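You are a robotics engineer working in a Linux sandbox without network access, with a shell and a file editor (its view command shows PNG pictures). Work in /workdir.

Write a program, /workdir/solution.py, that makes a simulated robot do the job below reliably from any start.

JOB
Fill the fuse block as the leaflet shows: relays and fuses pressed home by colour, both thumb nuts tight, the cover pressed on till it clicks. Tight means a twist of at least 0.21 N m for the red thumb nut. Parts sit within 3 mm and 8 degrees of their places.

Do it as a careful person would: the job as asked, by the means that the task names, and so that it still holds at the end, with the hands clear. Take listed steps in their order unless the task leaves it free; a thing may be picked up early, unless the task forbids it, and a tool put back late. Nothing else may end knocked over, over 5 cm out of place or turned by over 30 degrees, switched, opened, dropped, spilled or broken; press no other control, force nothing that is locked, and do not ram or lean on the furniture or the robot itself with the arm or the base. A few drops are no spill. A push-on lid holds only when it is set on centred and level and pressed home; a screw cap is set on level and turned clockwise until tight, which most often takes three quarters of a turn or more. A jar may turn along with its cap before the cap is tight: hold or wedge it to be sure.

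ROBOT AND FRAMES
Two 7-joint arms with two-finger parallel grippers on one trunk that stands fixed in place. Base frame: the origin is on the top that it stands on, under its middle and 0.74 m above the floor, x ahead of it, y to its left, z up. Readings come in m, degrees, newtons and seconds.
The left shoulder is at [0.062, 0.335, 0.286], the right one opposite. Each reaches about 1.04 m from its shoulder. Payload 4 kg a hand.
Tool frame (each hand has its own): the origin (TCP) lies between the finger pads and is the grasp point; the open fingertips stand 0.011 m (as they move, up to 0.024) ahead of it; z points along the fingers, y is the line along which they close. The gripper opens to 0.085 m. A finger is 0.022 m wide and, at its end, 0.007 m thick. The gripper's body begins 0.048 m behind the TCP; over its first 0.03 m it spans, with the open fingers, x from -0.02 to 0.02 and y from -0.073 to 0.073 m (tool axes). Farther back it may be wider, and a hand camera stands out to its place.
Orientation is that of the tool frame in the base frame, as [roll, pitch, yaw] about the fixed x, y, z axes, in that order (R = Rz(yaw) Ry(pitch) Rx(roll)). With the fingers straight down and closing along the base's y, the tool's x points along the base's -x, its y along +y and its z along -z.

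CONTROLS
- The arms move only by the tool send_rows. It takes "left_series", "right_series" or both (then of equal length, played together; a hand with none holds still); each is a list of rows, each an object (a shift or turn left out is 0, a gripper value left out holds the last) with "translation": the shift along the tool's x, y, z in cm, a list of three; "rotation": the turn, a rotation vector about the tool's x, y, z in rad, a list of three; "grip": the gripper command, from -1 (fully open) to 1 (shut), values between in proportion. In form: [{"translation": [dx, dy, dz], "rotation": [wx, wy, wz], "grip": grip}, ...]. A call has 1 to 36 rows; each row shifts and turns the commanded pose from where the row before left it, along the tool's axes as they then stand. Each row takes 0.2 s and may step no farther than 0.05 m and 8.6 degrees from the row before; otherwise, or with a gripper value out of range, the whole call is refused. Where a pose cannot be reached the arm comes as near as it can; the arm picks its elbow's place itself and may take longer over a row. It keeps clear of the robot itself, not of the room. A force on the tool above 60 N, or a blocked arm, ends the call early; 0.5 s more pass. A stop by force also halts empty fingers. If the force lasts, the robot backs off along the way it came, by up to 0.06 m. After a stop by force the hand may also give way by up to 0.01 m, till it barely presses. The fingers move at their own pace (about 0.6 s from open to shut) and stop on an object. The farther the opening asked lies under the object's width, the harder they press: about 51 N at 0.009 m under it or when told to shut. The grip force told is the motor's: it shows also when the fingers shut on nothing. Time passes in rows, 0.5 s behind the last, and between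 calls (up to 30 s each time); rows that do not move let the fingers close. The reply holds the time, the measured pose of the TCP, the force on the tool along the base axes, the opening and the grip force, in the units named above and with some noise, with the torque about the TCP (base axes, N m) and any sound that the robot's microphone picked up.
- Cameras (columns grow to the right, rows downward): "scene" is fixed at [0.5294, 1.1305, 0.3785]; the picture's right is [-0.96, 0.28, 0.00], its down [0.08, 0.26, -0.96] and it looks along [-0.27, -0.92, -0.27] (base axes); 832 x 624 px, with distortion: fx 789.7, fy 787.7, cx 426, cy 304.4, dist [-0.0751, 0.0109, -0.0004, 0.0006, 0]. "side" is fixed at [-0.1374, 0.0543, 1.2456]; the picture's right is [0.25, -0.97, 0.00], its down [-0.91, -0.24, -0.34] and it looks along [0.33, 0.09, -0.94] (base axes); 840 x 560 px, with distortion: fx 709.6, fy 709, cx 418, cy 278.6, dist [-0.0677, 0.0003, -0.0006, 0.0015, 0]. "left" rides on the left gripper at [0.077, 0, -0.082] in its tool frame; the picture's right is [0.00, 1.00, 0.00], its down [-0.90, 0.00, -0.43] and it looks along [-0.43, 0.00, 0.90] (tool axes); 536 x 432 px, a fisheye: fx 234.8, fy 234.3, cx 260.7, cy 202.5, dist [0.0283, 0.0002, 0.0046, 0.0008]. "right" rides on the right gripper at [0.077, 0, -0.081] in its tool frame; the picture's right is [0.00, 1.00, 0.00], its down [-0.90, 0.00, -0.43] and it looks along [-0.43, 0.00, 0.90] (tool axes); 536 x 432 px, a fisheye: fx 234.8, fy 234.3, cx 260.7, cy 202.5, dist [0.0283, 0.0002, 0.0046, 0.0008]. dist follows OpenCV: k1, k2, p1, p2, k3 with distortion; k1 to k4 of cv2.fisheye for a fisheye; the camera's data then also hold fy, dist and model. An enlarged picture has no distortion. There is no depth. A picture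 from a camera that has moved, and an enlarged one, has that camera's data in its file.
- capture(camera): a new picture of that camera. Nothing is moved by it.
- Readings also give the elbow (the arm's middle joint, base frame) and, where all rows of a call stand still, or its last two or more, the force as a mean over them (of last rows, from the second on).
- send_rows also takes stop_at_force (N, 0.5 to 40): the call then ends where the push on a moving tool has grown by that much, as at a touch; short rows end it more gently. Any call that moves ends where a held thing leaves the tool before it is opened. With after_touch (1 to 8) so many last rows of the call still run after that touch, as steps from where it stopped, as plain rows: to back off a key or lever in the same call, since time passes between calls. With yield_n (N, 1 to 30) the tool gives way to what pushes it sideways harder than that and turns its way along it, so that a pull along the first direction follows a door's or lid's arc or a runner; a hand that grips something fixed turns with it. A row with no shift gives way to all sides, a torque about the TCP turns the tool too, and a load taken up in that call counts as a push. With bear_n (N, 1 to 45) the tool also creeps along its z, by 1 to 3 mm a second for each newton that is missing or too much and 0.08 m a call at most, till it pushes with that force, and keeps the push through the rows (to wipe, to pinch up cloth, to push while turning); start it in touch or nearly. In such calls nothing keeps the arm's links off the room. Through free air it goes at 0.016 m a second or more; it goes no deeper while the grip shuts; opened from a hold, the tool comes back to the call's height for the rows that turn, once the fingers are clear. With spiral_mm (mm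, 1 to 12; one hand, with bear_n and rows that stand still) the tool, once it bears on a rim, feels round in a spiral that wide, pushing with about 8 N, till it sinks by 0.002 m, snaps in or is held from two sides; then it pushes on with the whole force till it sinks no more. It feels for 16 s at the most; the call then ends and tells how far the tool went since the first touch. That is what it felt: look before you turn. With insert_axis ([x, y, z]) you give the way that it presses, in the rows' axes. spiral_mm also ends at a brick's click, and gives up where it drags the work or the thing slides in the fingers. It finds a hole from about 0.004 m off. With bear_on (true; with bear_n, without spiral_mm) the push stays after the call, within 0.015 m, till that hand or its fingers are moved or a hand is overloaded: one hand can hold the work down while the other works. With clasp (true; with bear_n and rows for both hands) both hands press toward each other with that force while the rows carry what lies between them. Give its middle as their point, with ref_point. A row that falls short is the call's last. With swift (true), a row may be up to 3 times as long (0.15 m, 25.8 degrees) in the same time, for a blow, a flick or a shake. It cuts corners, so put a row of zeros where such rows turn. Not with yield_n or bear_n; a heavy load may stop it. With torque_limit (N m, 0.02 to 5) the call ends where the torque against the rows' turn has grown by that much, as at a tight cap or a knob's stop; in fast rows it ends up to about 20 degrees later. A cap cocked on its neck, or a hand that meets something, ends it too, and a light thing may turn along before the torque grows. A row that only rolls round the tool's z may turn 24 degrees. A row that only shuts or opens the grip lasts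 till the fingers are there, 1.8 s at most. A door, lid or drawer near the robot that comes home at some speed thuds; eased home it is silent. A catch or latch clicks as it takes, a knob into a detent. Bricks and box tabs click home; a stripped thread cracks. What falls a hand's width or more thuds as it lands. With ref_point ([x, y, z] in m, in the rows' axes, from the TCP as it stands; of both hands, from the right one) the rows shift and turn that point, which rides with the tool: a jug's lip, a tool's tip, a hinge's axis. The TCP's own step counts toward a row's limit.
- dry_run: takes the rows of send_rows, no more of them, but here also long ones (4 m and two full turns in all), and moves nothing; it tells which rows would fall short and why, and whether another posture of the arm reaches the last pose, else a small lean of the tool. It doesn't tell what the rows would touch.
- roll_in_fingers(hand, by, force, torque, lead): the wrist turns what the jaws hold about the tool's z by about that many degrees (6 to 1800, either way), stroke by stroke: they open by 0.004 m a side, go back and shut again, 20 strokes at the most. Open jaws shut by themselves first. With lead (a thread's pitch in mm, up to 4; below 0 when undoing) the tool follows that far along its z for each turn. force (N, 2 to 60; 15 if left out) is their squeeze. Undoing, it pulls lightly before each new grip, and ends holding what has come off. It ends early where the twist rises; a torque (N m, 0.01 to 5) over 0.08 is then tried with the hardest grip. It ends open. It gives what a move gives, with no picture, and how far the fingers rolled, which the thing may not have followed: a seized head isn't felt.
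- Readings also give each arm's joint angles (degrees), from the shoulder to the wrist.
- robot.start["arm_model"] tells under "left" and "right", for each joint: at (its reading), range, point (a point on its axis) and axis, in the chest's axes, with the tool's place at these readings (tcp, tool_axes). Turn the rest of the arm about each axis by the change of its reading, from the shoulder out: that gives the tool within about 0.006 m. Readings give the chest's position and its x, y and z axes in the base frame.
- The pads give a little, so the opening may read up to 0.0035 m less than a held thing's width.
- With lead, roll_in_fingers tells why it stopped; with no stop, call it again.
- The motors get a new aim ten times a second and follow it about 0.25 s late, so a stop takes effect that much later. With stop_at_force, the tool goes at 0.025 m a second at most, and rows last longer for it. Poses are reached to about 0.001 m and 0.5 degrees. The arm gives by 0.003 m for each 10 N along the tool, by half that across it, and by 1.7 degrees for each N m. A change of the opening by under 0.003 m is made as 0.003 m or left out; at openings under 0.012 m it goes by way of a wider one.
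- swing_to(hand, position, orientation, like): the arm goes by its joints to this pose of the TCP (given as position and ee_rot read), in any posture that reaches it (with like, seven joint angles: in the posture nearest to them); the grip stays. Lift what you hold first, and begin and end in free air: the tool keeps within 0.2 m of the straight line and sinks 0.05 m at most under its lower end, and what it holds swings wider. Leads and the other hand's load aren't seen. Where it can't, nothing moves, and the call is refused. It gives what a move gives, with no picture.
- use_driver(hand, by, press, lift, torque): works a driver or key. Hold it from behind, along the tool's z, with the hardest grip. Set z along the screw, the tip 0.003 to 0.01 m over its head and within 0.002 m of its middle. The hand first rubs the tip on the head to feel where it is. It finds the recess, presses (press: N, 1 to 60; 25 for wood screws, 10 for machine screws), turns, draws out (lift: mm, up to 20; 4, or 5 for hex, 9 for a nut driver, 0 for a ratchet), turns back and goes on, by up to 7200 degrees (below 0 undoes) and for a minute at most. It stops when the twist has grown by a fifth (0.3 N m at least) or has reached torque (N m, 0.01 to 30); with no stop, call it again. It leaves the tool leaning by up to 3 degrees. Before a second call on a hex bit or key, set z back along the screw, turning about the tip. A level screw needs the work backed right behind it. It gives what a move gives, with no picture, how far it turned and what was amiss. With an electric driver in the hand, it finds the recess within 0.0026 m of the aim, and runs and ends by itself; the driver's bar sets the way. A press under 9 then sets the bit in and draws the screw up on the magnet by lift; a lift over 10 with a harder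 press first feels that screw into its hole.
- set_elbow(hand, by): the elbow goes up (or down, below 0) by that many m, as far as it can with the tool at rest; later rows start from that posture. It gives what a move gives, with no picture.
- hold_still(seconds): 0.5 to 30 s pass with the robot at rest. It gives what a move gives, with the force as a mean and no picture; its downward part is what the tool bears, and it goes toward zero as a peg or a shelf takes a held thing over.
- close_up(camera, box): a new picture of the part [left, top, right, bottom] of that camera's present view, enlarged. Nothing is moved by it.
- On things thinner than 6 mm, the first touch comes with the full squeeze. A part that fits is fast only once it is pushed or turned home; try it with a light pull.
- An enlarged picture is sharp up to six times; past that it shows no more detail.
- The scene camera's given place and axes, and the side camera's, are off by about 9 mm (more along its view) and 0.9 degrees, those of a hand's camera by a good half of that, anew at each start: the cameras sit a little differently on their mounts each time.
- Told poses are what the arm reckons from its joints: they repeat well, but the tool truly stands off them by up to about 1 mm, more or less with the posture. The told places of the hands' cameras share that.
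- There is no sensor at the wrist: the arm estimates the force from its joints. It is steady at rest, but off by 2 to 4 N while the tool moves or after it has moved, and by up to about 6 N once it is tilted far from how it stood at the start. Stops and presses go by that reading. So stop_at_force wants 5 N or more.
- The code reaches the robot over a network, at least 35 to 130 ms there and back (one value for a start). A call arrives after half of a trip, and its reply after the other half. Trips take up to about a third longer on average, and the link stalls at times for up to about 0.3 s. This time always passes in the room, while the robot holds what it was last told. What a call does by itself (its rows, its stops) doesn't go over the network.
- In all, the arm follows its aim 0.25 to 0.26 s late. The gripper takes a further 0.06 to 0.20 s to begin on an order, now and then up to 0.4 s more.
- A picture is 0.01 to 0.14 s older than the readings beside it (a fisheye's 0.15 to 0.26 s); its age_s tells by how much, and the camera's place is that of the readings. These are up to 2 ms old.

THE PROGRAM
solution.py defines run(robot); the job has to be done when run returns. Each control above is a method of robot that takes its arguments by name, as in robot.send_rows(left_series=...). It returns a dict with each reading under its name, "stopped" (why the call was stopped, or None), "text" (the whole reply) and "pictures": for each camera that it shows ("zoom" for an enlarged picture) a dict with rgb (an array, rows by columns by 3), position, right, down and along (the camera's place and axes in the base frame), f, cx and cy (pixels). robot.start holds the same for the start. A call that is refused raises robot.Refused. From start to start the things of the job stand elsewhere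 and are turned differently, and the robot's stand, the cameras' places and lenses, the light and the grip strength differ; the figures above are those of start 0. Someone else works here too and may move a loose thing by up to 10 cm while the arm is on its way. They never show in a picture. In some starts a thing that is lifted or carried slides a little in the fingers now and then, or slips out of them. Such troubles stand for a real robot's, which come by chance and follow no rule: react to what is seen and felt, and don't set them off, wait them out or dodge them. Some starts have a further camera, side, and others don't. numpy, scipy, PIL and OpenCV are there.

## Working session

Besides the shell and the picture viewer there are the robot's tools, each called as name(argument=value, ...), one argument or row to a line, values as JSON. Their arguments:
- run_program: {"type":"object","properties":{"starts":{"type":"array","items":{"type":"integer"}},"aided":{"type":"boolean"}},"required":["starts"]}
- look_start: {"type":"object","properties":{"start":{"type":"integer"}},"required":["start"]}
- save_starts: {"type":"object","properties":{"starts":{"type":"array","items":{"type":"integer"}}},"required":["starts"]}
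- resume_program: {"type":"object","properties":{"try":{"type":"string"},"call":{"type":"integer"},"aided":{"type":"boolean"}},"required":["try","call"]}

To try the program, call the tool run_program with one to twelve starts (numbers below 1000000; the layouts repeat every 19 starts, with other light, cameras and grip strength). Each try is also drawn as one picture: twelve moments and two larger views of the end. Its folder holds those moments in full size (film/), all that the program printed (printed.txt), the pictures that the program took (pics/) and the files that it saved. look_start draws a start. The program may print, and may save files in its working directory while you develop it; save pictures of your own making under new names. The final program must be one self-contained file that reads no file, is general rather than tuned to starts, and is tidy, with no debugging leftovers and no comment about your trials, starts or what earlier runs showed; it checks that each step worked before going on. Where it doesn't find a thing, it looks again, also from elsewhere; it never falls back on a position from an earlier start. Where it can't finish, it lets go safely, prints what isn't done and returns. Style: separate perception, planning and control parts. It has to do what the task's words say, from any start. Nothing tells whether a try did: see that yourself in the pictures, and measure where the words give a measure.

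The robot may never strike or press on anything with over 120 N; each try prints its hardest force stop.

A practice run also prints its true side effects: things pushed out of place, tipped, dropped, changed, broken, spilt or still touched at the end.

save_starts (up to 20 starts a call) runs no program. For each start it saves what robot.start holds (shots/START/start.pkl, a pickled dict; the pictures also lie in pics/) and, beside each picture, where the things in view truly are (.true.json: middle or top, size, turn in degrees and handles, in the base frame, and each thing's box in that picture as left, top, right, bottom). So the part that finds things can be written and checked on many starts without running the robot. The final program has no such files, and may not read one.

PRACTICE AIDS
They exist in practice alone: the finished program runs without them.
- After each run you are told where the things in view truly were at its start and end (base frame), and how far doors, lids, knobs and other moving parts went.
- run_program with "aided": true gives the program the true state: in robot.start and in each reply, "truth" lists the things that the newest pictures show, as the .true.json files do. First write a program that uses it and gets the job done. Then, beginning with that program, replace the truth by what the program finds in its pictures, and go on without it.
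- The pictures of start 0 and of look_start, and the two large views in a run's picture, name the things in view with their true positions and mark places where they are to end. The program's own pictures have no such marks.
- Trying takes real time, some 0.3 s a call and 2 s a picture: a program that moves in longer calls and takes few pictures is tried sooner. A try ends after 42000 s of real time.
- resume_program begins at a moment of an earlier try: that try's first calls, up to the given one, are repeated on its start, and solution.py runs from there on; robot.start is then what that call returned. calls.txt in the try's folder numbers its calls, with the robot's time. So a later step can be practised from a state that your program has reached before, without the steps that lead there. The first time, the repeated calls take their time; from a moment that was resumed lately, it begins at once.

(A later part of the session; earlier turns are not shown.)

```bash
cd /workdir && cat src/38_parts.py dev/rec.py
```

```text
# ======================================================================================
# Perception: the small parts
# ======================================================================================

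# For each colour: its range of hues and its least saturation.
HUES = {'red': (-15, 13, 0.3), 'orange': (13, 33, 0.4), 'beige': (33, 45, 0.18), 'yellow': (45, 66, 0.33),
        'green': (108, 149, 0.36), 'teal': (149, 180, 0.33), 'blue': (200, 245, 0.25)}
NEUTRAL = ('black', 'grey')


class Palette:
    """Where a close view shows each colour."""

    def __init__(self, view, per_mm):
        self.view, self.per_mm = view, per_mm
        self.image = cv2.GaussianBlur(view.colours, (0, 0), max(0.8, 0.35 * per_mm))
        hue, saturation, self.value = np.moveaxis(cv2.cvtColor(self.image, cv2.COLOR_RGB2HSV), -1, 0)
        bench = self.value[greenness(self.image) > 0.06]
        self.bench_value = (np.median(bench) if len(bench) > 0.1 * self.value.size
                            else np.percentile(self.value, 75) / 1.7)
        self.masks = {name: ((hue - low) % 360 < high - low) & (saturation > least) & (self.value > 55)
                      for name, (low, high, least) in HUES.items()}
        self.masks['beige'] &= self.value > 0.95 * self.bench_value
        for name, mask in self.masks.items():
            solid = cv2.morphologyEx(np.uint8(mask), cv2.MORPH_OPEN, round_kernel(0.3 * per_mm))
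            self.masks[name] = cv2.morphologyEx(solid, cv2.MORPH_CLOSE, round_kernel(1.5 * per_mm)) > 0
        self.masks.update(dict.fromkeys(NEUTRAL, saturation * self.value < 0.1 * self.value + 5))
        self.plain = cv2.morphologyEx(self.image, cv2.MORPH_OPEN, round_kernel(2.6 * per_mm))    # without lettering

    def blob_centre(self, colour, taken):
        """The middle of the thickest spot of a colour, or None."""
        mask = np.uint8(self.masks[colour] & ~taken)
        depth = cv2.distanceTransform(mask, cv2.DIST_L2, 3)
        if depth.max() < 1.7 * self.per_mm:
            return None
        peak = np.unravel_index(depth.argmax(), depth.shape)
        labels = cv2.connectedComponents(np.uint8(depth > 0.8 * self.per_mm))[1]
        pixels, centre = np.argwhere(labels == labels[peak]), np.array(peak)
        for _ in range(3):
            centre = pixels[np.linalg.norm(pixels - centre, axis=1) < 19 * self.per_mm].mean(0)
        return centre[::-1], labels == labels[peak]

    def plain_faces(self, taken):
        """The middles of colourless, even patches of about a relay's size."""
        plain = cv2.GaussianBlur(np.log(self.plain + 30), (0, 0), 0.5 * self.per_mm)
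        steps = cv2.morphologyEx(plain, cv2.MORPH_GRADIENT, round_kernel(0.7 * self.per_mm)).max(2)
        depth = cv2.distanceTransform(np.uint8((steps < 0.07) & self.masks['grey'] & ~taken), cv2.DIST_L2, 5)
        peaks = (depth == cv2.dilate(depth, round_kernel(9 * self.per_mm))) & (np.abs(depth / self.per_mm - 12) < 5.5)
        return cv2.connectedComponentsWithStats(cv2.dilate(np.uint8(peaks), round_kernel(3 * self.per_mm)))[3][1:]

    def silhouette(self, part):
        """A window round a part's body, and the masks of its inside and its surroundings there."""
        mask = np.uint8(self.view.cover(solids_of([part.body], 'body')))
        left, top, width, height = cv2.boundingRect(mask)
        margin = int(4 * self.per_mm)
        window = np.s_[max(top - margin, 0):top + height + margin, max(left - margin, 0):left + width + margin]
        inward, outward = (cv2.distanceTransform(m, cv2.DIST_L2, 3) / self.per_mm for m in (mask[window], 1 - mask[window]))
        return window, inward > 0.9, (outward > 1.2) & (outward < 3)

    def colour_of(self, part):
        """Which of its kind's colours a part has, lettering and sheen aside; or None."""
        window, inside, _ = self.silhouette(part)
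        pixels = self.image[window][inside]
        chroma = np.ptp(pixels, axis=1)
        hue, saturation, _ = cv2.cvtColor(pixels[chroma >= np.median(chroma)].mean(0)[None, None], cv2.COLOR_RGB2HSV)[0, 0]
        if saturation < 0.17:
            return NEUTRAL[int(self.lightness(part) > 0.8)] if part.kind is RELAY else None
        misses = {name: abs((hue - (low + high) / 2 + 180) % 360 - 180) - (high - low) / 2
                  for name, (low, high, _) in HUES.items() if name in part.kind.colours}
        return min(misses, key=misses.get) if min(misses.values()) < 8 else None

    def fill(self, part, ignored):
        """The share of a part's outline that has its colour, less that of the ground around it."""
        window, inside, around = self.silhouette(part)
        inside, plain = inside & ~ignored[window], self.plain[window]
        if not inside.any():
            return 0.0
        fitting = alike = self.masks[part.colour][window] & ~ignored[window]
        if part.colour in NEUTRAL:
            tone = np.percentile(plain[inside], 65, 0)
            fitting = fitting & (plain.max(2) < 1.25 * tone.max() + 10)
            alike = fitting & (np.abs(plain - tone).max(2) < 0.04 * tone.max() + 2)
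        return fitting[inside].mean() - alike[around].mean()

    def lightness(self, part):
        window, inside, _ = self.silhouette(part)
        return np.percentile(self.value[window][inside], 35) / self.bench_value


def stripe_turned(part, view):
    """A relay's pose, turned about its axis so that its stripe is where the view shows it; or None."""
    length, width, offset = RELAY_STRIPE
    spots = np.array([(x, offset + y, 25) for x in np.linspace(-0.45, 0.45, 15) * length
                      for y in (-0.2 * width, 0.2 * width)]) * MM
    if unit(view.eye - part.middle) @ part.pose[:3, 2] < 0.35:
        return None
    poses = [part.pose @ turn('z', angle) for angle in (0, 90, 180, 270)]
    whiteness = [np.percentile(pick_pixels(view.rgb, view.project(carry(pose, spots))).min(1), 25) for pose in poses]
    second, first = np.argsort(whiteness)[-2:]
    return poses[first] if whiteness[first] > whiteness[second] + 12 else None


class PartFinder:
    """Finds the parts that one close view shows, apart from those that are known already."""
    RESTING = (4, 4, 0.7, 2.5, 2.5, 10)     # how far a guess may be off, in mm and degrees
    PROPPED = (5, 5, 6, 20, 20, 15)
    STANDING = (1.5, 1.5, 0.7, 2, 2, 3)

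    def __init__(self, view, scene, known, kinds=LOOSE_KINDS):
        self.view, self.scene, self.kinds = view, scene, kinds
        self.palette = Palette(view, view.scale(view.on_level(view.size / 2, 0.02)) * MM)
        self.blockers = [(BLOCK, scene.block), (TRAY, scene.tray), *(part.body for part in known)]
        self.covers = [part for part in known if part.kind is COVER]
        small = [part.body for part in known if part.kind is not COVER]
        self.taken = (view.cover(solids_of(small + view.hands + [(STUDS, scene.block)]), 1.2 * self.palette.per_mm)
                      | view.cover(solids_of(scene.fixtures), -6 * self.palette.per_mm))

    def search(self, thorough=False):
        found = [part for kind, place in TRAY_PLACES if (part := self.standing_at(kind, self.scene.tray @ place))]
        for colour in HUES:
            tried = np.zeros_like(self.taken)
            for _ in range(8):
                spot = self.palette.blob_centre(colour, self.taken | tried)
                if spot is None:
                    break
                part = self.explain(spot[0], colour, 0.5)
                if part:
                    found.append(part)
                else:
                    tried |= cv2.dilate(np.uint8(spot[1]), round_kernel(self.palette.per_mm)) > 0
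        dull = [(TRUNK, UPRIGHT), *(part.body for part in self.covers)] + [(BLOCK, self.scene.block)] * (not thorough)
        tray = self.view.cover(solids_of([(TRAY, self.scene.tray)]))
        pale = tray & (self.palette.plain.max(2) > 0.87 * np.median(self.palette.value[tray])) if tray.any() else tray
        for pixel in self.palette.plain_faces(self.taken | pale | self.view.cover(solids_of(dull))):
            part = None if self.taken[int(pixel[1]), int(pixel[0])] else self.explain(pixel, 'grey', 1.0)
            if part:
                found.append(part)
        return found

    def standing_at(self, kind, pose):
        """The part that stands in one of the tray's places, or None."""
        pixels = self.view.project(carry(pose, kind.shape.body_corners))
        if kind not in self.kinds or not self.view.holds(pixels, 4).all():
            return None
        pose = fit_pose(kind.shape, pose, [self.view], self.STANDING, self.blockers, reaches=(2, 1.5, 1, 0.6))
        match = agreement(kind.shape, pose, [self.view], self.blockers)
        part = Part(kind, None, pose, match.quality, [self.view])
        window, inside, _ = self.palette.silhouette(part)
        if match.quality < 0.5 or match.in_sight < 0.5 or self.taken[window][inside].mean() > 0.5:
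            return None
        part.colour = self.palette.colour_of(part)
        return self.accept(part) if part.colour and (kind is not RELAY or stripe_turned(part, self.view) is not None) else None

    def ground(self, pixel, above):
        """The height of what a thing lies on, if a point that far above it is seen at the pixel."""
        tops = [(COVER.shape.solids[1], cover.pose) for cover in self.covers]
        for solid, pose in (*tops, (BLOCK.solids[0], self.scene.block), (TRAY.solids[0], self.scene.tray)):
            top = solid.rings[1]
            x, y, _ = carry(invert(pose), self.view.on_level(pixel, top[0, 2] + above))
            if top[0, 0] < x < top[2, 0] and top[0, 1] < y < top[2, 1]:
                return top[0, 2]
        return 0.0

    def guesses(self, pixel, colour, share):
        """Each way to lie of each kind of that colour, slid onto the picture's edges."""
        for kind in self.kinds:
            for attitude in kind.attitudes if colour in kind.colours else ():
                above = 2 * share * carry(attitude, kind.shape.middle)[2]
                ground = self.ground(pixel, above)
                x, y, _ = self.view.on_level(pixel, ground + above)
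                pins_down = attitude[2, 2] > 0.9 and kind in SOCKETS
                if not pins_down or abs(ground - TRAY_TOP) < MM:
                    sunk = [(TRAY, self.scene.tray)] if pins_down else []
                    pose, gain = slide_onto_edges(kind.shape, shift(x, y, ground) @ attitude, self.view, 5 * MM, sunk)
                    yield gain, Part(kind, colour, pose)
                elif kind is RELAY:
                    ground -= kind.shape.bounds[0][2]
                    x, y, _ = self.view.on_level(pixel, ground + above)
                    pose, gain = slide_onto_edges(kind.shape, shift(x, y, ground) @ attitude, self.view, 5 * MM)
                    yield gain, Part(kind, colour, pose)

    def explain(self, pixel, colour, share):
        """The part that best explains a spot which lies at that share of its height, or None."""
        guesses = [part for gain, part in sorted(self.guesses(pixel, colour, share), key=lambda g: -g[0]) if gain > 0]
        guesses = [part for part in guesses[:40] if self.palette.fill(part, self.taken) > 0.35]
        groups = {}
        for part in guesses:
            groups.setdefault((part.kind, round(part.pose[2, 2])), []).append(part)
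        shortlist = [part for (_, up), group in groups.items() for part in group[:1 if up else 3]]
        results = [self.judge(part, self.RESTING) for part in shortlist]
        if results and max(results, key=lambda r: r[0])[1].quality < 0.72:
            results += [self.judge(part, self.PROPPED, 0.85) for part in shortlist]
        results = [(score, part) for score, part in results if score > 0]
        return self.accept(max(results, key=lambda r: r[0])[1]) if results else None

    def accept(self, part):
        if part.colour in NEUTRAL:
            part.colour = NEUTRAL[int(self.palette.lightness(part) > 0.8)]
        if part.kind is RELAY and part.pose[2, 2] > 0.7:
            part.pose = first_of(stripe_turned(part, self.view), part.pose)
        self.taken |= self.view.cover(solids_of([part.body]), 1.2 * self.palette.per_mm)
        self.blockers.append(part.body)
        return part

    def judge(self, guess, spread, trust=1.0):
        shape, views = guess.kind.shape, [self.view]
        pose = fit_pose(shape, guess.pose, views, spread, self.blockers, reaches=(2, 1.5, 1, 0.6))
        match = agreement(shape, pose, views, self.blockers)
        part = Part(guess.kind, guess.colour, pose, match.quality, views)
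        fill = self.palette.fill(part, self.taken)
        whole = self.view.holds(self.view.project(carry(pose, shape.body_corners))).all()
        like_block = part.colour in NEUTRAL and room([part.body], self.blockers[:1]) < 10 * MM
        sound = (whole and match.quality > 0.58 + 0.12 * like_block and match.in_sight > 0.5 and fill > 0.6
                 and room([part.body], self.blockers[2:]) > -2 * MM and not sunk_into(shape, pose, self.scene.block))
        if pose[2, 2] < -0.7 and part.kind is not NUT or abs(pose[2, 0]) > 0.7 and part.kind in (MAXI, BLADE):
            trust *= 0.6    # it would hardly come to rest like that
        return trust * match.gain * fill * sound, part


def first_of(*poses):
    return next(pose for pose in poses if pose is not None)


def settled(part, eye, within=4):
    """A part's pose, levelled by up to some degrees and moved along the line of sight onto the top
    that it rests on; None if there is no such top."""
    pose, shape = part.pose, part.kind.shape
    axis = np.abs(pose[2, :3]).argmax()
    level = Rotation.align_vectors([UP], [pose[:3, axis] * np.sign(pose[2, axis])])[0]
    if level.magnitude() < np.radians(within):
        pose = frame(part.middle) @ frame(axes=level.as_matrix()) @ frame(-part.middle) @ pose
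    low, body_low = (carry(pose, corners)[:, 2].min() for corners in (shape.corners, shape.body_corners))
    gaps = [low, low - TRAY_TOP, *(body_low - place[2, 3] for kind, place in TRAY_PLACES if kind is part.kind)]
    gap, sight = min(gaps, key=abs), eye - part.middle
    if abs(gap) > 3 * MM:
        return None
    return frame(-gap * sight / sight[2]) @ (pose if within > 4 else part.pose)


def refit(part, view, scene, closely=False):
    """Match a loose part with a new view. Tells whether it is still there; None if the view can't tell."""
    shape, blockers = part.kind.shape, scene.bodies(without=part)
    if Outline(shape, part.pose, view, [*blockers, *view.hands]).in_sight < 0.6:
        return None

    def fitted(start):
        pose = fit_pose(shape, start, [view], (2, 2, 0.3, 2.5, 2.5, 6), blockers)
        resting = settled(replace(part, pose=pose), view.eye)
        if resting is None:
            return fit_pose(shape, pose, [*part.views[-2:], view], PartFinder.PROPPED, blockers)
        return fit_pose(shape, resting, [view], (1, 1, 0.1, 2, 2, 3), blockers, reaches=(1, 0.7, 0.5))

    starts = [part.pose]
    if closely:
        away, level = unit((part.middle - view.eye) * [1, 1, 0]), first_of(settled(part, view.eye, 25), part.pose)
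        starts += [frame(away * nudge * MM) @ level for nudge in (0, 2.5, -2.5)]
    pose, quality = best_of(shape, [fitted(start) for start in starts], [view], blockers)
    if quality < 0.55 or sunk_into(shape, pose, scene.block):
        return False
    part.pose, part.quality, part.views = pose, quality, [*part.views[-2:], view]
    return True


def sunk_into(shape, pose, block):
    """Whether a part's body would lie inside the bench or the block."""
    corners = carry(pose, shape.body_corners)
    return min(corners[:, 2].min(), BLOCK.distances(carry(invert(block), corners)).min()) < -3 * MM


def fit_held(part, tool, views):
    """The pose of a part between the pads of a hand at a pose, as some views show it, and its quality.

    One view cannot tell how far the part has slid along the line of sight.
    """
    shape, axes, doubt = part.kind.shape, tool[:3, :3], 1 if len(views) == 1 else 3
    sight = unit((part.middle - views[0].eye) @ axes * [1, 0, 1])
    across = np.cross(sight, [0, 1, 0])
    pivot = frame(part.middle, axes)
    for nudges, angles in (((0, 2, -2), (0,)), ((0, 3, -3, 6, -6), (0, 15, -15))):
        starts = [pivot @ frame((a * across + b * sight) * MM) @ turn('y', angle) @ invert(pivot) @ part.pose
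                  for a, b, angle in itertools.product(nudges, nudges[:1 if len(views) == 1 else 3], angles)]
        poses = [fit_pose(shape, start, views, (doubt, 0.7, doubt, 1, 4 * doubt, 1), axes=axes) for start in starts]
        pose, quality = best_of(shape, poses, views)
        if quality > 0.7:
            break
    return pose, quality


def between_pads(part):
    """A held part's pose in the tool's frame, squared up and centred as the shut jaws force it."""
    axes = part.pose[:3, :3]
    if part.kind is NUT:
        facing = np.array([0.0, 1.0, 0.0]) - axes[1, 2] * axes[:, 2]
    else:
        index = np.abs(axes[1]).argmax()
        facing = axes[:, index] * np.sign(axes[1, index])
    square = Rotation.align_vectors([[0, 1, 0]], [facing])[0].as_matrix()
    middle = carry(part.pose, np.mean(part.kind.shape.bounds, 0))
    return frame(middle * [1, 0, 1], square) @ frame(-middle) @ part.pose
import pickle as _pk, time as _tm, traceback as _tb, sys as _sys, builtins as _bi, glob as _gl
_REC=[]; _LOG=open('log.txt','w'); _J=[None]; _N=[0]; _SN={}; _P=[0]; _TR=[None]; _T0=_tm.time()
np.set_printoptions(precision=3,suppress=True,linewidth=200)
class _Abort(Exception): pass
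def note(*a):
    t=_J[0].link.reading['t'] if _J[0] else 0
    _LOG.write(f'#{_N[0]} t{t:.0f} v{len(_REC)} '+' '.join(str(x.round(1) if isinstance(x,np.ndarray) and np.abs(x).max()>0.0 and a[0] in('measure_load',) else x) for x in a).replace('\n',' | ')+'\n'); _LOG.flush()
def print(*a):
    note('PRINT',*a); _P[0]+=1
    _bi.print(*a)
    if _P[0]>_OPT.get('setbacks',12): raise _Abort('too many setbacks')
def _stack(): return [f.name for f in _tb.extract_stack()][-12:-2]
def _pt(p): return (p.kind.name,p.colour,p.pose.copy(),p.quality)
def _state():
    sc=_J[0].scene
    return dict(block=sc.block,tray=sc.tray,fixtures=[(None,p) if s in(TRUNK,ARM_BASE,LEAFLET) else ((s.low,s.high),p) for s,p in sc.fixtures],loose=[_pt(p) for p in sc.loose],fitted={SEATS.index(s):_pt(p) for s,p in sc.fitted.items()},
      loads={a.side:(_pt(a.load),a.load_width) for a in _J[0].arms if a.load})
_KEEP=('overview','calibrate','locate','search','approach','take_up','hand_over','take_over','inspect','set_down','line_up','look_at','check_tray','find_cover')
class _Spy:
    def __init__(s,r,start): s._r=r; s.start=start; s.Refused=r.Refused
    def __getattr__(s,n):
        def f(**k):
            _N[0]+=1; r=getattr(s._r,n)(**k)
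            if r.get('pictures') and 'truth' in r: _TR[0]=r['truth']
            return r
        return f
_view_of=Arm.view_of
def _rec_view_of(self,pic):
    v=_view_of(self,pic)
    if pic is not self.link.robot.start['pictures'][self.side]:
        meta={k:x for k,x in pic.items() if k!='rgb'}; st=_stack()
        _REC.append(dict(tag='wide' if 'overview' in st else '/'.join(n for n in st if n in _KEEP),meta=meta,png=cv2.imencode('.jpg',pic['rgb'],[cv2.IMWRITE_JPEG_QUALITY,98,cv2.IMWRITE_JPEG_SAMPLING_FACTOR,cv2.IMWRITE_JPEG_SAMPLING_FACTOR_444])[1],tool=self.pose,opening=self.opening,side=self.side,joints=self.joints,t=self.link.reading['t'],
            partner=(self.partner.opening,self.partner.pose),state=_state(),truth=_TR[0]))
    return v
Arm.view_of=_rec_view_of
def _err(part,axes=np.eye(3)):
    T=_TR[0]
    if not T or part.kind in(NUT,COVER): return ''
    T=T['things'] if isinstance(T,dict) else T
    c=carry(part.pose,np.mean(part.kind.shape.bounds,0)); T=[t for t in T if 'centre' in t]
    if not T: return ''
    t=min(T,key=lambda t:np.linalg.norm(c-t['centre']))
    return 'err %s tilt %s/%.0f'%(((c-t['centre'])@axes/MM).round(1),t.get('tilt'),np.degrees(np.arccos(np.clip(part.pose[2,2],-1,1))))
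_act=Link.act
def _rec_act(self,control,**k):
    r=_act(self,control,**k)
    extra=[l for l in r['text'].split('\n') if l.strip() and not re.match(r'(t:|left_|right_|chest|(left|right) joints allow|stops so far)',l)]
    if extra or 'bear_n' in k:
        side=k.get('hand') or ('left' if 'left_series' in k else 'right')
        note('   ',control,side,*[f'{a}={b}' for a,b in k.items() if a in('bear_n','spiral_mm','stop_at_force')],'F',r[side+'_force'],'w',r[side+'_opening'],*extra)
    if r['t']>_OPT.get('tmax',3500): _OPT['tmax']=1e9; raise _Abort('too long')
    return r
Link.act=_rec_act
def _wrap(cls,name,show):
    f=getattr(cls,name)
    def _w(self,*a,**k):
        t0=_tm.process_time(); r=f(self,*a,**k); s=show(r,self,*a)
        if s: note(name,s,'cpu %.1f'%(_tm.process_time()-t0) if _tm.process_time()-t0>2 else '')
        return r
    setattr(cls,name,_w)
_wrap(Planner,'pick_for',lambda p,_,seat:f'== {seat}: {p.arm.side} {p.purpose} at {p.part.middle} q{p.part.quality:.2f} up {p.part.pose[2,2]:.2f} lean {np.degrees(np.arccos(min(1,-p.pose[2,2]))):.0f} gripcost {p.grip.cost:.1f}')
_wrap(Planner,'resting_place',lambda p,*a:f'{p.part.middle}')
_wrap(Surveyor,'calibrate',lambda ok,_,a:f'{a.side} {ok} '+(str(a.block[:2,3])+' %.2f'%heading_of(a.block) if ok else ''))
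_wrap(Surveyor,'begin',lambda _,s:f'{len(s.scene.loose)} {[(k.name,c) for k,c in s.scene.lacking()]}')
_ml=measure_load
def measure_load(arm,*a):
    r=_ml(arm,*a); e=_err(arm.load_in_place,arm.pose[:3,:3])
    if e: note('      held',e)
    return r
_fill=Job.fill
def _rec_fill(self,seat):
    i=SEATS.index(seat)
    if i>_OPT.get('until',99): raise _Abort('until')
    _SN[_N[0]]=dict(seat=i,state=_state(),aims={a.side:a.aim for a in self.arms},busy=self.link.busy.side)
    note('snapshot seat',i,'real %.0f'%(_tm.time()-_T0))
    return _fill(self,seat)
Job.fill=_rec_fill
def _restore(J,d,call):
    K={k.name:k for k in LOOSE_KINDS+(COVER,)}; mk=lambda t:Part(K[t[0]],t[1],t[2],t[3]); sn=d['snaps'].get(call) or dict(state=d['_st'],aims={a.side:a.pose for a in J.arms},busy='left',seat=0); st=sn['state']; sc=J.scene
    sc.fixtures=[([TRUNK,ARM_BASE,ARM_BASE,LEAFLET][k] if b is None else Shape([box(*(b[1]-b[0])[:2]/MM,b[0][2]/MM,b[1][2]/MM)],10),p) for k,(b,p) in enumerate(st['fixtures'])]
    sc.block,sc.tray,sc.loose,sc.fitted=st['block'],st['tray'],[mk(p) for p in st['loose']],{SEATS[k]:mk(p) for k,p in st['fitted'].items()}
    sc.bench=Overhead.__new__(Overhead); sc.bench.bench=sc.bench.seen=d['bench']
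    for a in J.arms:
        a.mount,a.block,a.gains,a.aim=d['mounts'][a.side],d['blocks'][a.side],d['gains'][a.side],sn['aims'][a.side]
        if a.side in st['loads']: a.load,a.load_width=mk(st['loads'][a.side][0]),st['loads'][a.side][1]
        if a.side==sn['busy']: J.link.busy=a
    J.surveyor.begin=lambda:None
    f=J.fill; J.fill=lambda seat:f(seat) if SEATS.index(seat)>=sn['seat'] else None
    _N[0]=call
def run(robot):
    start=robot.start; d=None
    if 'resume' in _OPT:
        d=_pk.load(open(_gl.glob('/workdir/runs/%03d*/rec.pkl'%_OPT['resume'][0])[0],'rb'))
        if len(_OPT['resume'])>2: d['_st']=d['views'][_OPT['resume'][2]]['state']
        del d['views']
        start={**d['start'],**{k:v for k,v in start.items() if k!='pictures'},'arm_model':d['start']['arm_model']}
    J=_J[0]=Job(_Spy(robot,start))
    if d: _restore(J,d,_OPT['resume'][1])
    try: (globals().get('_test') or Job.do)(J)
    except _Abort as e: note('ABORT',e); _bi.print('ABORT',e)
    except Exception: note('CRASH',_tb.format_exc()); _bi.print(_tb.format_exc()[-900:])
    finally:
        note('END real %.0f cpu %.0f'%(_tm.time()-_T0,_tm.process_time()))
        _pk.dump(dict(views=_REC,mounts={a.side:a.mount for a in J.arms},blocks={a.side:a.block for a in J.arms},gains={a.side:a.gains for a in J.arms},end=_state(),snaps=_SN,
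            bench=J.scene.bench.bench if J.scene.bench else None,start={k:v for k,v in start.items() if k!='truth'}),open('rec.pkl','wb'))
```

```bash
cd /workdir && ls runs | tr '\n' ' '; grep -il "snap" runs/*/printed.txt runs/*/log.txt runs/*/calls.txt 2>/dev/null; ./lg 015 200 | sed -n '/blade fuse (10 A)/,$p' | head -70
```

```text
002_start14 003_start14 004_start14 005_start14 006_start14 007_start14 008_start14 009_start14 010_start0 010_start1 010_start2 011_start19 011_start20 011_start32 012_start19 012_start21 012_start22 012_start23 012_start24 012_start25 012_start26 012_start27 012_start28 012_start29 012_start30 012_start31 013_start25 014_start21 015_start21 016_start21 runs/008_start14/printed.txt
runs/014_start21/log.txt
runs/015_start21/log.txt
#348 t899 v72 pick_for == red blade fuse (10 A): left move at [ 0.086 -0.049  0.003] q0.83 up 0.01 lean 15 gripcost 2.5 
#360 t925 v74 shut left w 18.4 for 19.1
#361 t927 v74 resting_place [ 0.21  -0.02   0.003] 
#368 t942 v75 pick_for == red blade fuse (10 A): left pass at [ 0.21  -0.02   0.003] q0.95 up 0.01 lean 0 gripcost 1.4 
#377 t954 v77 shut left w 18.4 for 18.2
#384 t975 v79 measure_load left 2 moved [-0.6 -0.1  0.3] ang 2.7 q 0.84
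#384 t975 v79       held err [ 0.3 -0.4  0.3] tilt 43/43
#387 t977 v81 measure_load left 2 moved [ 0.5  0.1 -0.5] ang 1.7 q 0.84
#387 t977 v81       held err [ 0.7 -0.3 -0.4] tilt 43/44
#390 t981 v81 shut right w 5.2 for 5.1
#397 t998 v82 measure_load right 1 moved [-0.   0.3 -0. ] ang 0.4 q 0.77
#397 t998 v82       held err [ 0.4 -0.4  1.6] tilt 1/0
#397 t998 v82 line_up 10 A right lean 0 block None
#399 t1002 v82     send_rows right bear_n=10 F [-0.6, -1.5, 10.1] w 0.0052
#400 t1002 v82 pushed 10 h 5.1 [0.  1.1]
#401 t1005 v82     send_rows right bear_n=30 F [-2.6, -11.7, 30.2] w 0.0052
#402 t1006 v82 pushed 30 h 3.7 [0.8 2.2]
#403 t1008 v82     send_rows right bear_n=45 F [-6.3, -19.0, 43.8] w 0.0052
#404 t1009 v82 pushed 45 h -0.5 [0.1 4.2]
#407 t1012 v83 look_at red blade fuse off [-0.1  0.1 -0.2] ang 0.5 q 0.90
#411 t1018 v83     send_rows right bear_n=10 F [0.8, -2.6, 9.9] w 0.0
#413 t1020 v83     send_rows right bear_n=45 F [2.4, 0.5, 2.7] w 0.0 stops so far: 1, the hardest at 112 N stopped in row 7 (right hand): the force on the tool passed its limit at 112 N (the readings 
#414 t1021 v83     swing_to right F [0.5, 0.2, -0.9] w 0.0 stops so far: 1, the hardest at 112 N
#415 t1023 v83     send_rows right F [0.3, 1.2, 0.5] w 0.0 stops so far: 1, the hardest at 112 N
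#416 t1025 v83     send_rows right F [0.3, 1.1, 0.5] w 0.0168 stops so far: 1, the hardest at 112 N
#417 t1026 v83     send_rows right F [0.4, 1.2, 0.6] w 0.0168 stops so far: 1, the hardest at 112 N
#418 t1026 v84 look_at red blade fuse off [-0.7  0.   5.4] ang 0.4 q 0.51
#418 t1026 v84 PRINT red blade fuse (10 A): the red blade fuse is not home
#418 t1026 v84 pick_for == red blade fuse (10 A): right move at [0.263 0.298 0.055] q0.98 up 1.00 lean 0 gripcost 0.0 
#419 t1028 v84     send_rows right F [0.4, 1.2, 0.5] w 0.0128 stops so far: 1, the hardest at 112 N
#420 t1028 v84     swing_to right F [1.6, 0.5, -0.3] w 0.0128 stops so far: 1, the hardest at 112 N
#421 t1029 v84     send_rows right F [1.6, 0.6, -0.2] w 0.0128 stops so far: 1, the hardest at 112 N
#423 t1032 v85     send_rows right F [0.5, -0.9, 0.7] w 0.0128 stops so far: 1, the hardest at 112 N
#425 t1033 v86     send_rows right F [-0.3, 1.1, 1.6] w 0.0128 stops so far: 1, the hardest at 112 N
#426 t1035 v86     send_rows right stop_at_force=14 F [0.0, 1.2, 0.6] w 0.0128 stops so far: 1, the hardest at 112 N
#427 t1036 v86     send_rows right F [0.0, 1.3, 0.6] w 0.0 stops so far: 1, the hardest at 112 N
#427 t1036 v86 shut right w 0.0 for 5.9
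#428 t1037 v86     send_rows right F [0.0, 1.2, 0.6] w 0.014 stops so far: 1, the hardest at 112 N
#429 t1039 v86     send_rows right F [0.5, 1.6, 0.6] w 0.014 stops so far: 1, the hardest at 112 N
#429 t1039 v86 PRINT red blade fuse (10 A): the right hand did not get hold of the red blade fuse
#429 t1039 v86 PRINT red blade fuse (10 A): no grip is free on the red blade fuse
#429 t1039 v86 PRINT red blade fuse (10 A): no grip is free on the red blade fuse
#429 t1039 v86 PRINT red blade fuse (10 A): no grip is free on the red blade fuse
#429 t1039 v86 PRINT red blade fuse (10 A): no grip is free on the red blade fuse
#429 t1039 v86 ABORT too many setbacks
#429 t1039 v86 END real 670 cpu 54
```

```bash
cd /workdir && cut -c1-220 runs/008_start14/printed.txt | grep -n -i -B8 -A3 "snap" | head -80; ./lg 015 160 | grep -E "pushed|heard|look_at|line_up" | head -70
```

```text
#80 t157 v24 line_up 125 A left lean 0 block [ 0.1 -1.9  0. ]
#83 t162 v24 pushed 10 h 1.4 [ 0.1 -0.6]
#86 t166 v25 look_at teal main fuse off [ 0.2 -0.2  0.6] ang 0.6 q 0.92
#99 t186 v28 line_up inner stud left lean 0 block [ 0.2 -0.9  0. ]
#102 t190 v28 pushed 10 h 7.5 [ 0.1 -0.2]
#111 t372 v29 look_at red thumb nut off [-0.3  0.1 -0.1] ang 1.4 q 0.89
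#124 t391 v32 line_up outer stud left lean 0 block None
#127 t396 v32 pushed 10 h 15.2 [0.  0.3]
#129 t400 v32 pushed 12 h 7.6 [ 0.4 -2.1]
#138 t579 v33 look_at red thumb nut off [-0.2 -1.1  0.4] ang 2.6 q 0.87
#152 t600 v36 line_up MAIN left lean 0 block [0.2 0.6 0. ]
#162 t621 v39 line_up MAIN left lean 1 block [ 0.2  0.6 -0. ]
#165 t625 v39 pushed 10 h 5.2 [-0.4 -0.5]
#166 t628 v39     send_rows left bear_n=30 F [-6.9, 3.2, 28.8] w 0.028 heard: snap
#167 t629 v39 pushed 30 h -0.5 [-0.3 -0.2]
#170 t632 v40 look_at black relay off [ 0.2  0.5 -1.2] ang 0.4 q 0.92
#185 t655 v43 line_up FUEL left lean 0 block [ 0.5  0.  -0. ]
#188 t659 v43 pushed 10 h 5.6 [0.2 0.4]
#189 t662 v43     send_rows left bear_n=30 F [-5.4, 2.2, 27.5] w 0.028 heard: snap
#190 t663 v43 pushed 30 h -0.6 [0.1 0.4]
#193 t666 v44 look_at grey relay off [0.1 0.8 0. ] ang 3.0 q 0.93
#207 t687 v47 line_up FAN left lean 0 block [ 0.7 -1.  -0. ]
#210 t692 v47 pushed 10 h 6.5 [0.5 1.5]
#211 t694 v47     send_rows left bear_n=30 F [-5.4, 3.2, 29.7] w 0.028 heard: snap
#212 t695 v47 pushed 30 h -1.0 [0.2 1.5]
#215 t698 v48 look_at green relay off [0.1 0.8 1.1] ang 1.1 q 0.89
#229 t720 v51 line_up START left lean 0 block [ 0.8 -0.7 -0. ]
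#232 t725 v51 pushed 10 h 6.2 [0.3 0.8]
#233 t728 v51     send_rows left bear_n=30 F [-6.4, 3.2, 25.7] w 0.028 heard: snap
#234 t729 v51 pushed 30 h -1.2 [-0.1  0.7]
#237 t732 v52 look_at black relay off [-0.   0.7 -0.6] ang 0.4 q 0.93
#250 t749 v55 line_up SPARK left lean 0 block [ 1.  -1.7 -0. ]
#253 t754 v55 pushed 10 h 6.3 [0.5 0. ]
#254 t756 v55     send_rows left bear_n=30 F [-6.5, 5.1, 28.4] w 0.028 heard: snap
#255 t757 v55 pushed 30 h -0.2 [0.6 0.2]
#258 t760 v56 look_at grey relay off [ 0.1  0.5 -0.1] ang 3.0 q 0.94
#274 t789 v59 line_up 40 A right lean 0 block [-0.3  1.9  0. ]
#277 t793 v59 pushed 10 h 6.1 [-0.1  1.2]
#278 t796 v59     send_rows right bear_n=30 F [-5.4, -13.1, 30.7] w 0.0088 heard: snap
#279 t797 v59 pushed 30 h 0.9 [-0.1  0.9]
#282 t800 v60 look_at orange maxi fuse off [ 0.3 -0.  -1. ] ang 0.8 q 0.95
#296 t821 v63 line_up 60 A right lean 0 block [0.  1.7 0. ]
#299 t826 v63 pushed 10 h 6.1 [-0.5  0.9]
#300 t828 v63     send_rows right bear_n=30 F [-4.7, -12.9, 29.8] w 0.0088 heard: snap
#301 t829 v63 pushed 30 h -0.3 [-0.3  0.7]
#304 t833 v64 look_at blue maxi fuse off [ 0.1  0.  -0.8] ang 0.6 q 0.91
#318 t857 v67 line_up 30 A right lean 0 block [-0.2 -0.9  0. ]
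#321 t861 v67 pushed 10 h 5.7 [0.  0.1]
#322 t864 v67     send_rows right bear_n=30 F [-4.7, -9.0, 30.7] w 0.0088 heard: snap
#323 t865 v67 pushed 30 h -0.3 [0.1 0.5]
#326 t868 v68 look_at green maxi fuse off [ 0.  -0.  -0.1] ang 1.2 q 0.86
#340 t887 v71 line_up 50 A right lean 0 block [-0.2 -1.4  0. ]
#343 t892 v71 pushed 10 h 6.4 [-0.1 -0.5]
#344 t894 v71     send_rows right bear_n=30 F [-3.8, -6.3, 29.8] w 0.0088 heard: snap
#345 t895 v71 pushed 30 h 0.9 [-0.3  0.2]
#348 t899 v72 look_at red maxi fuse off [ 0.1  0.1 -0.4] ang 0.6 q 0.89
#397 t998 v82 line_up 10 A right lean 0 block None
#400 t1002 v82 pushed 10 h 5.1 [0.  1.1]
#402 t1006 v82 pushed 30 h 3.7 [0.8 2.2]
#404 t1009 v82 pushed 45 h -0.5 [0.1 4.2]
#407 t1012 v83 look_at red blade fuse off [-0.1  0.1 -0.2] ang 0.5 q 0.90
#418 t1026 v84 look_at red blade fuse off [-0.7  0.   5.4] ang 0.4 q 0.51
```

```bash
cd /workdir && cat dv.py | head -70; ls runs/015_start21 runs/016_start21; ls runs/016_start21/film | head -20
```

```text
import pickle,glob,json,numpy as np,cv2
from lib import *
np.set_printoptions(precision=2,suppress=True,linewidth=170)
def load(run,mounts=None):
    d=pickle.load(open(sorted(glob.glob(f'runs/{run}/rec.pkl'))[-1],'rb')); out=[]
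    mounts=mounts or d.get('mounts') or {}
    for r in d['views']:
        v=View(dict(r['meta'],rgb=cv2.imdecode(r['png'],1)),r['tool'],mounts.get(r['side'],NOMINAL_MOUNT),r['opening']); v.tag=r['tag']; v.side=r['side']; v.load=r.get('load'); v.t=r.get('t'); out.append(v)
        if 'partner' in r: v.hands.append((hand_shape(r['partner'][0]),r['partner'][1]))
    for side in('left','right'):
        W=[v for v in out if v.side==side and v.tag=='wide']
        g=d.get('gains',{}).get(side, white_balance(W) if W else np.ones(3))
        for v in out:
            if v.side==side: v.gains=g
    return out,d
def sheet(ims,cols,out,size=None,labels=None):
    ims=[np.clip(np.nan_to_num(i),0,255).astype(np.uint8) for i in ims]; ims=[np.dstack([i]*3) if i.ndim==2 else i for i in ims]
    if size: ims=[cv2.resize(i,None,fx=size/max(i.shape),fy=size/max(i.shape),interpolation=cv2.INTER_AREA) for i in ims]
    h=max(i.shape[0] for i in ims); w=max(i.shape[1] for i in ims); M=np.zeros((-(-len(ims)//cols)*h,cols*w,3),np.uint8)
    for k,i in enumerate(ims):
        y,x=k//cols*h,k%cols*w; M[y:y+i.shape[0],x:x+i.shape[1]]=i
        cv2.putText(M,str(labels[k] if labels else k),(x+3,y+13),0,0.42,(255,255,0),1,cv2.LINE_AA)
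    cv2.imwrite(out,M[...,::-1])
def truth(start):
    th={}
    for f in sorted(glob.glob(f'shots/{start%19}/pics/*.true.json')):
        for t in json.load(open(f))['things']: th[(t['name'],tuple(t['centre']))]=t
    return list(th.values())
def draw(v,bodies,im=None,blockers=(),col=(255,0,255),up=1):
    im=(cv2.resize(v.rgb,None,fx=up,fy=up,interpolation=cv2.INTER_CUBIC) if im is None else im).copy()
    for shape,pose in bodies:
        o=Outline(shape,pose,v,blockers)
        for u,n,r in zip((o.pixels+0.5)*up-0.5,o.normals,o.body_rim):
            t=np.array([-n[1],n[0]])*1.5
            cv2.line(im,tuple(((u-t)*16).astype(int)),tuple(((u+t)*16).astype(int)),col if r else (0,255,255),1,cv2.LINE_AA,4)
    return im
X14=np.load('/workdir/cal14.npy'); M14=NOMINAL_MOUNT@twist(X14[:6]/1000); B14=shift(X14[6]/1000,X14[7]/1000)@turn('z',X14[8])
def old7(): 
    out=[]
    for n,z,(p,R),w in pickle.load(open('runs/007_start14/views.pkl','rb')):
        v=View(z,frame(p,R),M14,w if np.isscalar(w) else 0.085); v.tag=n; out.append(v)
    return out
KINDS={k.name:k for k in LOOSE_KINDS+(COVER,)}
def mkpart(t): return Part(KINDS[t[0]],t[1],t[2],t[3])
def showrun(run,ids,out='/tmp/v.png',cols=4,size=380,overlay=True):
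    d=pickle.load(open(sorted(glob.glob(f'runs/{run}*/rec.pkl'))[-1],'rb')); ims=[]; lab=[]
    for i in ids:
        r=d['views'][i]; v=mkview(d,i)
        st=(d['views'][i+1]['state'] if overlay=='after' and i+1<len(d['views']) else r['state'])
        bodies=[mkpart(p).body for p in st['loose']+list(st['fitted'].values())]
        for side,(p,w) in st['loads'].items():
            q=mkpart(p); bodies.append((q.kind.shape,(r['tool'] if side==r['side'] else r['partner'][1])@q.pose))
        im=cv2.resize(v.rgb,None,fx=size/536,fy=size/536,interpolation=cv2.INTER_AREA)
        ims.append(draw(v,bodies,im=im,up=size/536) if overlay else im); lab.append(f"{i} {r['side'][0]} {r['tag'][-30:]}")
    sheet(ims,cols,out,labels=lab); return d
def mkview(d,i):
    r=d['views'][i]; v=View(dict(r['meta'],rgb=cv2.imdecode(r['png'],1)),r['tool'],d['mounts'][r['side']],r['opening'],d['gains'][r['side']])
    v.hands.append((hand_shape(r['partner'][0]),r['partner'][1])); return v
def mkscene(d,i):
    st=d['views'][i]['state']; fx=[]
    for k,(b,p) in enumerate(st['fixtures']):
        fx.append(([TRUNK,ARM_BASE,ARM_BASE,LEAFLET][k] if b is None else Shape([box(*(b[1]-b[0])[:2]/MM,b[0][2]/MM,b[1][2]/MM)],10),p))
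    return Scene(fx,st['block'],st['tray'],[mkpart(p) for p in st['loose']],{SEATS[k]:mkpart(p) for k,p in st['fitted'].items()})
def pads(opening,th=6.5,dg=0.0):
    gap=opening/2/MM+dg; tip=tip_reach(opening)/MM; out=[]
    arc=[(7+4*np.sin(a),tip-4+4*np.cos(a)) for a in np.radians([90,60,30,0])]
    outline=[(11,tip-37.5)]+arc+[(-x,z) for x,z in arc[::-1]]+[(-11,tip-37.5)]
    for side in (turn('z',0),turn('z',180)):
        out.append(Solid(outline,-gap-th,-gap,place=side@turn('x',90)))
    return Shape(out,1.0)
runs/015_start21:
calls.txt
film
film.png
log.txt
pics
printed.txt
rec.pkl
solution.py

runs/016_start21:
calls.txt
film
film.png
log.txt
pics
printed.txt
rec.pkl
solution.py
00_0s.png
01_32s.png
02_65s.png
03_92s.png
04_121s.png
05_152s.png
06_184s.png
07_389s.png
08_608s.png
09_751s.png
10_927s.png
11_1096s.png
```

```bash
cd /workdir && grep -n -i "snap" runs/008_start14/printed.txt | cut -c1-600 | head; wc runs/008_start14/printed.txt runs/009_start14/printed.txt; cut -c1-250 runs/008_start14/printed.txt | head -70
```

```text
77:  PUT dt 12.0 off [ 1.5 -2.2  0.4] left_position: [0.3587, 0.1902, 0.0816] | left_force: [-0.7, 1.1, -0.8] | left_mean force: [0.02, 0.91, 9.19] | left_opening: 0.0282 | left_gripper_force: 53.7 | the left tool went since the first touch: [0.0002, -0.0015, -0.0075] | heard: snap | stopped in row 10 (left hand): it sank and bears again, or is held from two sides; the commanded pose is now the measured one
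87:  PUT dt 6.0 off [-0.4 -1.   0.5] left_position: [0.3587, 0.2396, 0.0806] | left_force: [0.5, 1.4, 0.4] | left_mean force: [-1.0, 0.7, 10.72] | left_opening: 0.0282 | left_gripper_force: 53.3 | the left tool went since the first touch: [-0.0013, -0.0014, -0.011] | heard: snap | stopped in row 10 (left hand): it sank and bears again, or is held from two sides; the commanded pose is now the measured one
97:  PUT dt 4.0 off [ 0.2 -0.3  0.3] left_position: [0.2999, 0.225, 0.0833] | left_force: [1.7, 2.3, 1.5] | left_mean force: [-0.5, 1.34, 10.42] | left_opening: 0.009 | left_gripper_force: 53.6 | the left tool went since the first touch: [0.0002, -0.0001, -0.0085] | heard: snap | stopped in row 10 (left hand): it sank and bears again, or is held from two sides; the commanded pose is now the measured one
  122  1594 10209 runs/008_start14/printed.txt
  159  2936 15143 runs/009_start14/printed.txt
  281  4530 25352 total
swing right [ 0.35 -0.55  0.33] err [0.2 0.  0.5] dt 10.1 like [-37.   8.   0.  94.   0.  78. -53.] got [-33.4, 7.5, 4.7, 94.1, -0.7, 78.4, -51.7] None
swing left [ 0.33 -0.1   0.3 ] err [-0.3  0.   0. ] dt 6.2 like [58. 28.  0. 71. -0. 81. 32.] got [56.4, 27.9, -2.3, 71.0, 1.1, 81.0, 31.4] None
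MAIN
  fine 3 [ 0.2  1.1 -0. ]
grip left 1 0.0166 53.9
   left_position: [0.3331, -0.1547, 0.0496] | left_force: [0.4, 1.8, -2.4] | left_mean force: [0.35, 1.74, -2.38] | left_opening: 0.0166 | left_gripper_force: 53.9
   left_position: [0.3327, -0.1559, 0.1408] | left_force: [-0.4, 2.2, -2.0] | left_opening: 0.0166 | left_gripper_force: 54.4
  fine 3 [-0.3  0.2 -0.4]
STOP stopped in row 10 (left hand): it sank and bears again, or is held from two sides; the commanded pose is now the measured one
  PUT dt 6.7 off [-0.4 -0.9  1.2] left_position: [0.2765, 0.1597, 0.0668] | left_force: [0.3, 1.7, -0.1] | left_mean force: [0.55, 0.43, 5.26] | left_opening: 0.0166 | left_gripper_force: 53.5 | the left tool went since the first touch: [-0.0001, -0.
grip left 0.42352941176470593 0.025 0.2
NUT
  fine 0 [ 0.   0.1 -0.3]
grip left 1 0.0275 53.5
   left_position: [0.1722, -0.1571, 0.0337] | left_force: [-0.4, 1.9, -0.5] | left_mean force: [-0.04, 1.89, -0.56] | left_opening: 0.0275 | left_gripper_force: 53.5
   left_position: [0.1718, -0.1575, 0.1232] | left_force: [0.8, 0.5, -1.3] | left_opening: 0.0275 | left_gripper_force: 53.9
go left [0.277  0.1851 0.1287] err [-2.1  1.   0.4] ang 0.10 F [0.1, 0.0, -1.6] open 0.0275 j [29.1, 11.4, -5.2, 134.5, 2.0, 34.2, 54.3]
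  fine 0 [ 0.3 -0.1 -0. ]
  PUT dt 18.0 off [-0.4 -1.   7.9] left_position: [0.2766, 0.1841, 0.0866] | left_force: [4.1, 7.0, 9.7] | left_mean force: [0.87, 0.69, 6.23] | left_opening: 0.0275 | left_gripper_force: 53.7 | the left tool went since the first touch: [-0.0002, -0.
  ROLL dt 61.7 left_position: [0.2763, 0.1847, 0.0841] | left_force: [1.3, 1.3, -0.5] | left_mean force: [0.8, 1.1, -1.23] | left_opening: 0.0413 | left_gripper_force: 0.0 | fingers rolled: 900.0 | strokes: 6
t: 133.0
left_position: [0.2763, 0.1847, 0.0841]
left_ee_rot: [179.1, -0.1, 88.9]
left_force: [1.3, 1.3, -0.5]
left_mean force: [0.8, 1.1, -1.23]
left_wrist_torque: [-0.11, 0.08, -0.12]
left_opening: 0.0413
left_gripper_force: 0.0
left_joint angles: [-15.7, 43.1, -74.2, 137.0, 62.3, 49.0, 167.1]
left_elbow: [0.33, 0.416, 0.597]
right_position: [0.3502, -0.5499, 0.3304]
right_ee_rot: [-179.9, 0.0, -89.8]
right_force: [1.2, 0.3, -0.2]
right_mean force: [1.2, 0.33, -0.15]
right_wrist_torque: [-0.1, 0.38, 0.06]
right_opening: 0.0851
right_gripper_force: 0.1
right_joint angles: [-33.3, 7.5, 4.7, 94.1, -0.7, 78.4, -51.7]
right_elbow: [0.1029, -0.365, 0.703]
chest position: [-0.0001, 0.0, 0.2858]
chest axes: [[1.0, 0.0, 0.0], [0.0, 1.0, 0.0], [0.0, 0.0, 1.0]]
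fingers rolled: 900.0
strokes: 6
  ROLL dt 59.4 left_position: [0.2765, 0.1843, 0.0821] | left_force: [0.2, 1.7, -0.4] | left_mean force: [0.39, 1.39, -0.36] | left_opening: 0.0413 | left_gripper_force: 0.1 | fingers rolled: 720.0 | strokes: 5
t: 193.3
left_position: [0.2765, 0.1843, 0.0821]
left_ee_rot: [179.2, -0.2, 88.2]
left_force: [0.2, 1.7, -0.4]
left_mean force: [0.39, 1.39, -0.36]
left_wrist_torque: [-0.22, -0.07, 0.04]
left_opening: 0.0413
left_gripper_force: 0.1
left_joint angles: [-15.9, 44.9, -75.5, 137.0, 63.6, 50.7, 166.2]
left_elbow: [0.3391, 0.4201, 0.5878]
right_position: [0.3502, -0.55, 0.3304]
right_ee_rot: [-179.9, 0.0, -89.8]
right_force: [1.3, 0.2, 0.1]
right_mean force: [1.26, 0.24, 0.07]
right_wrist_torque: [-0.1, 0.39, 0.05]
right_opening: 0.0851
right_gripper_force: 0.1
right_joint angles: [-33.3, 7.5, 4.8, 94.1, -0.7, 78.4, -51.7]
right_elbow: [0.1029, -0.365, 0.703]
chest position: [-0.0001, 0.0, 0.2858]
chest axes: [[1.0, 0.0, 0.0], [0.0, 1.0, 0.0], [0.0, 0.0, 1.0]]
fingers rolled: 720.0
strokes: 5
grip left 0.10588235294117654 0.0381 0.1
swing left [0.277 0.184 0.2  ] err [-0.2  0.1 -0.2] dt 6.4 like [ 34.   2.   0. 127.  -0.  51.  56.] got [28.1, 2.4, -6.0, 126.3, 0.7, 51.3, 55.8] None
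RELAY
```

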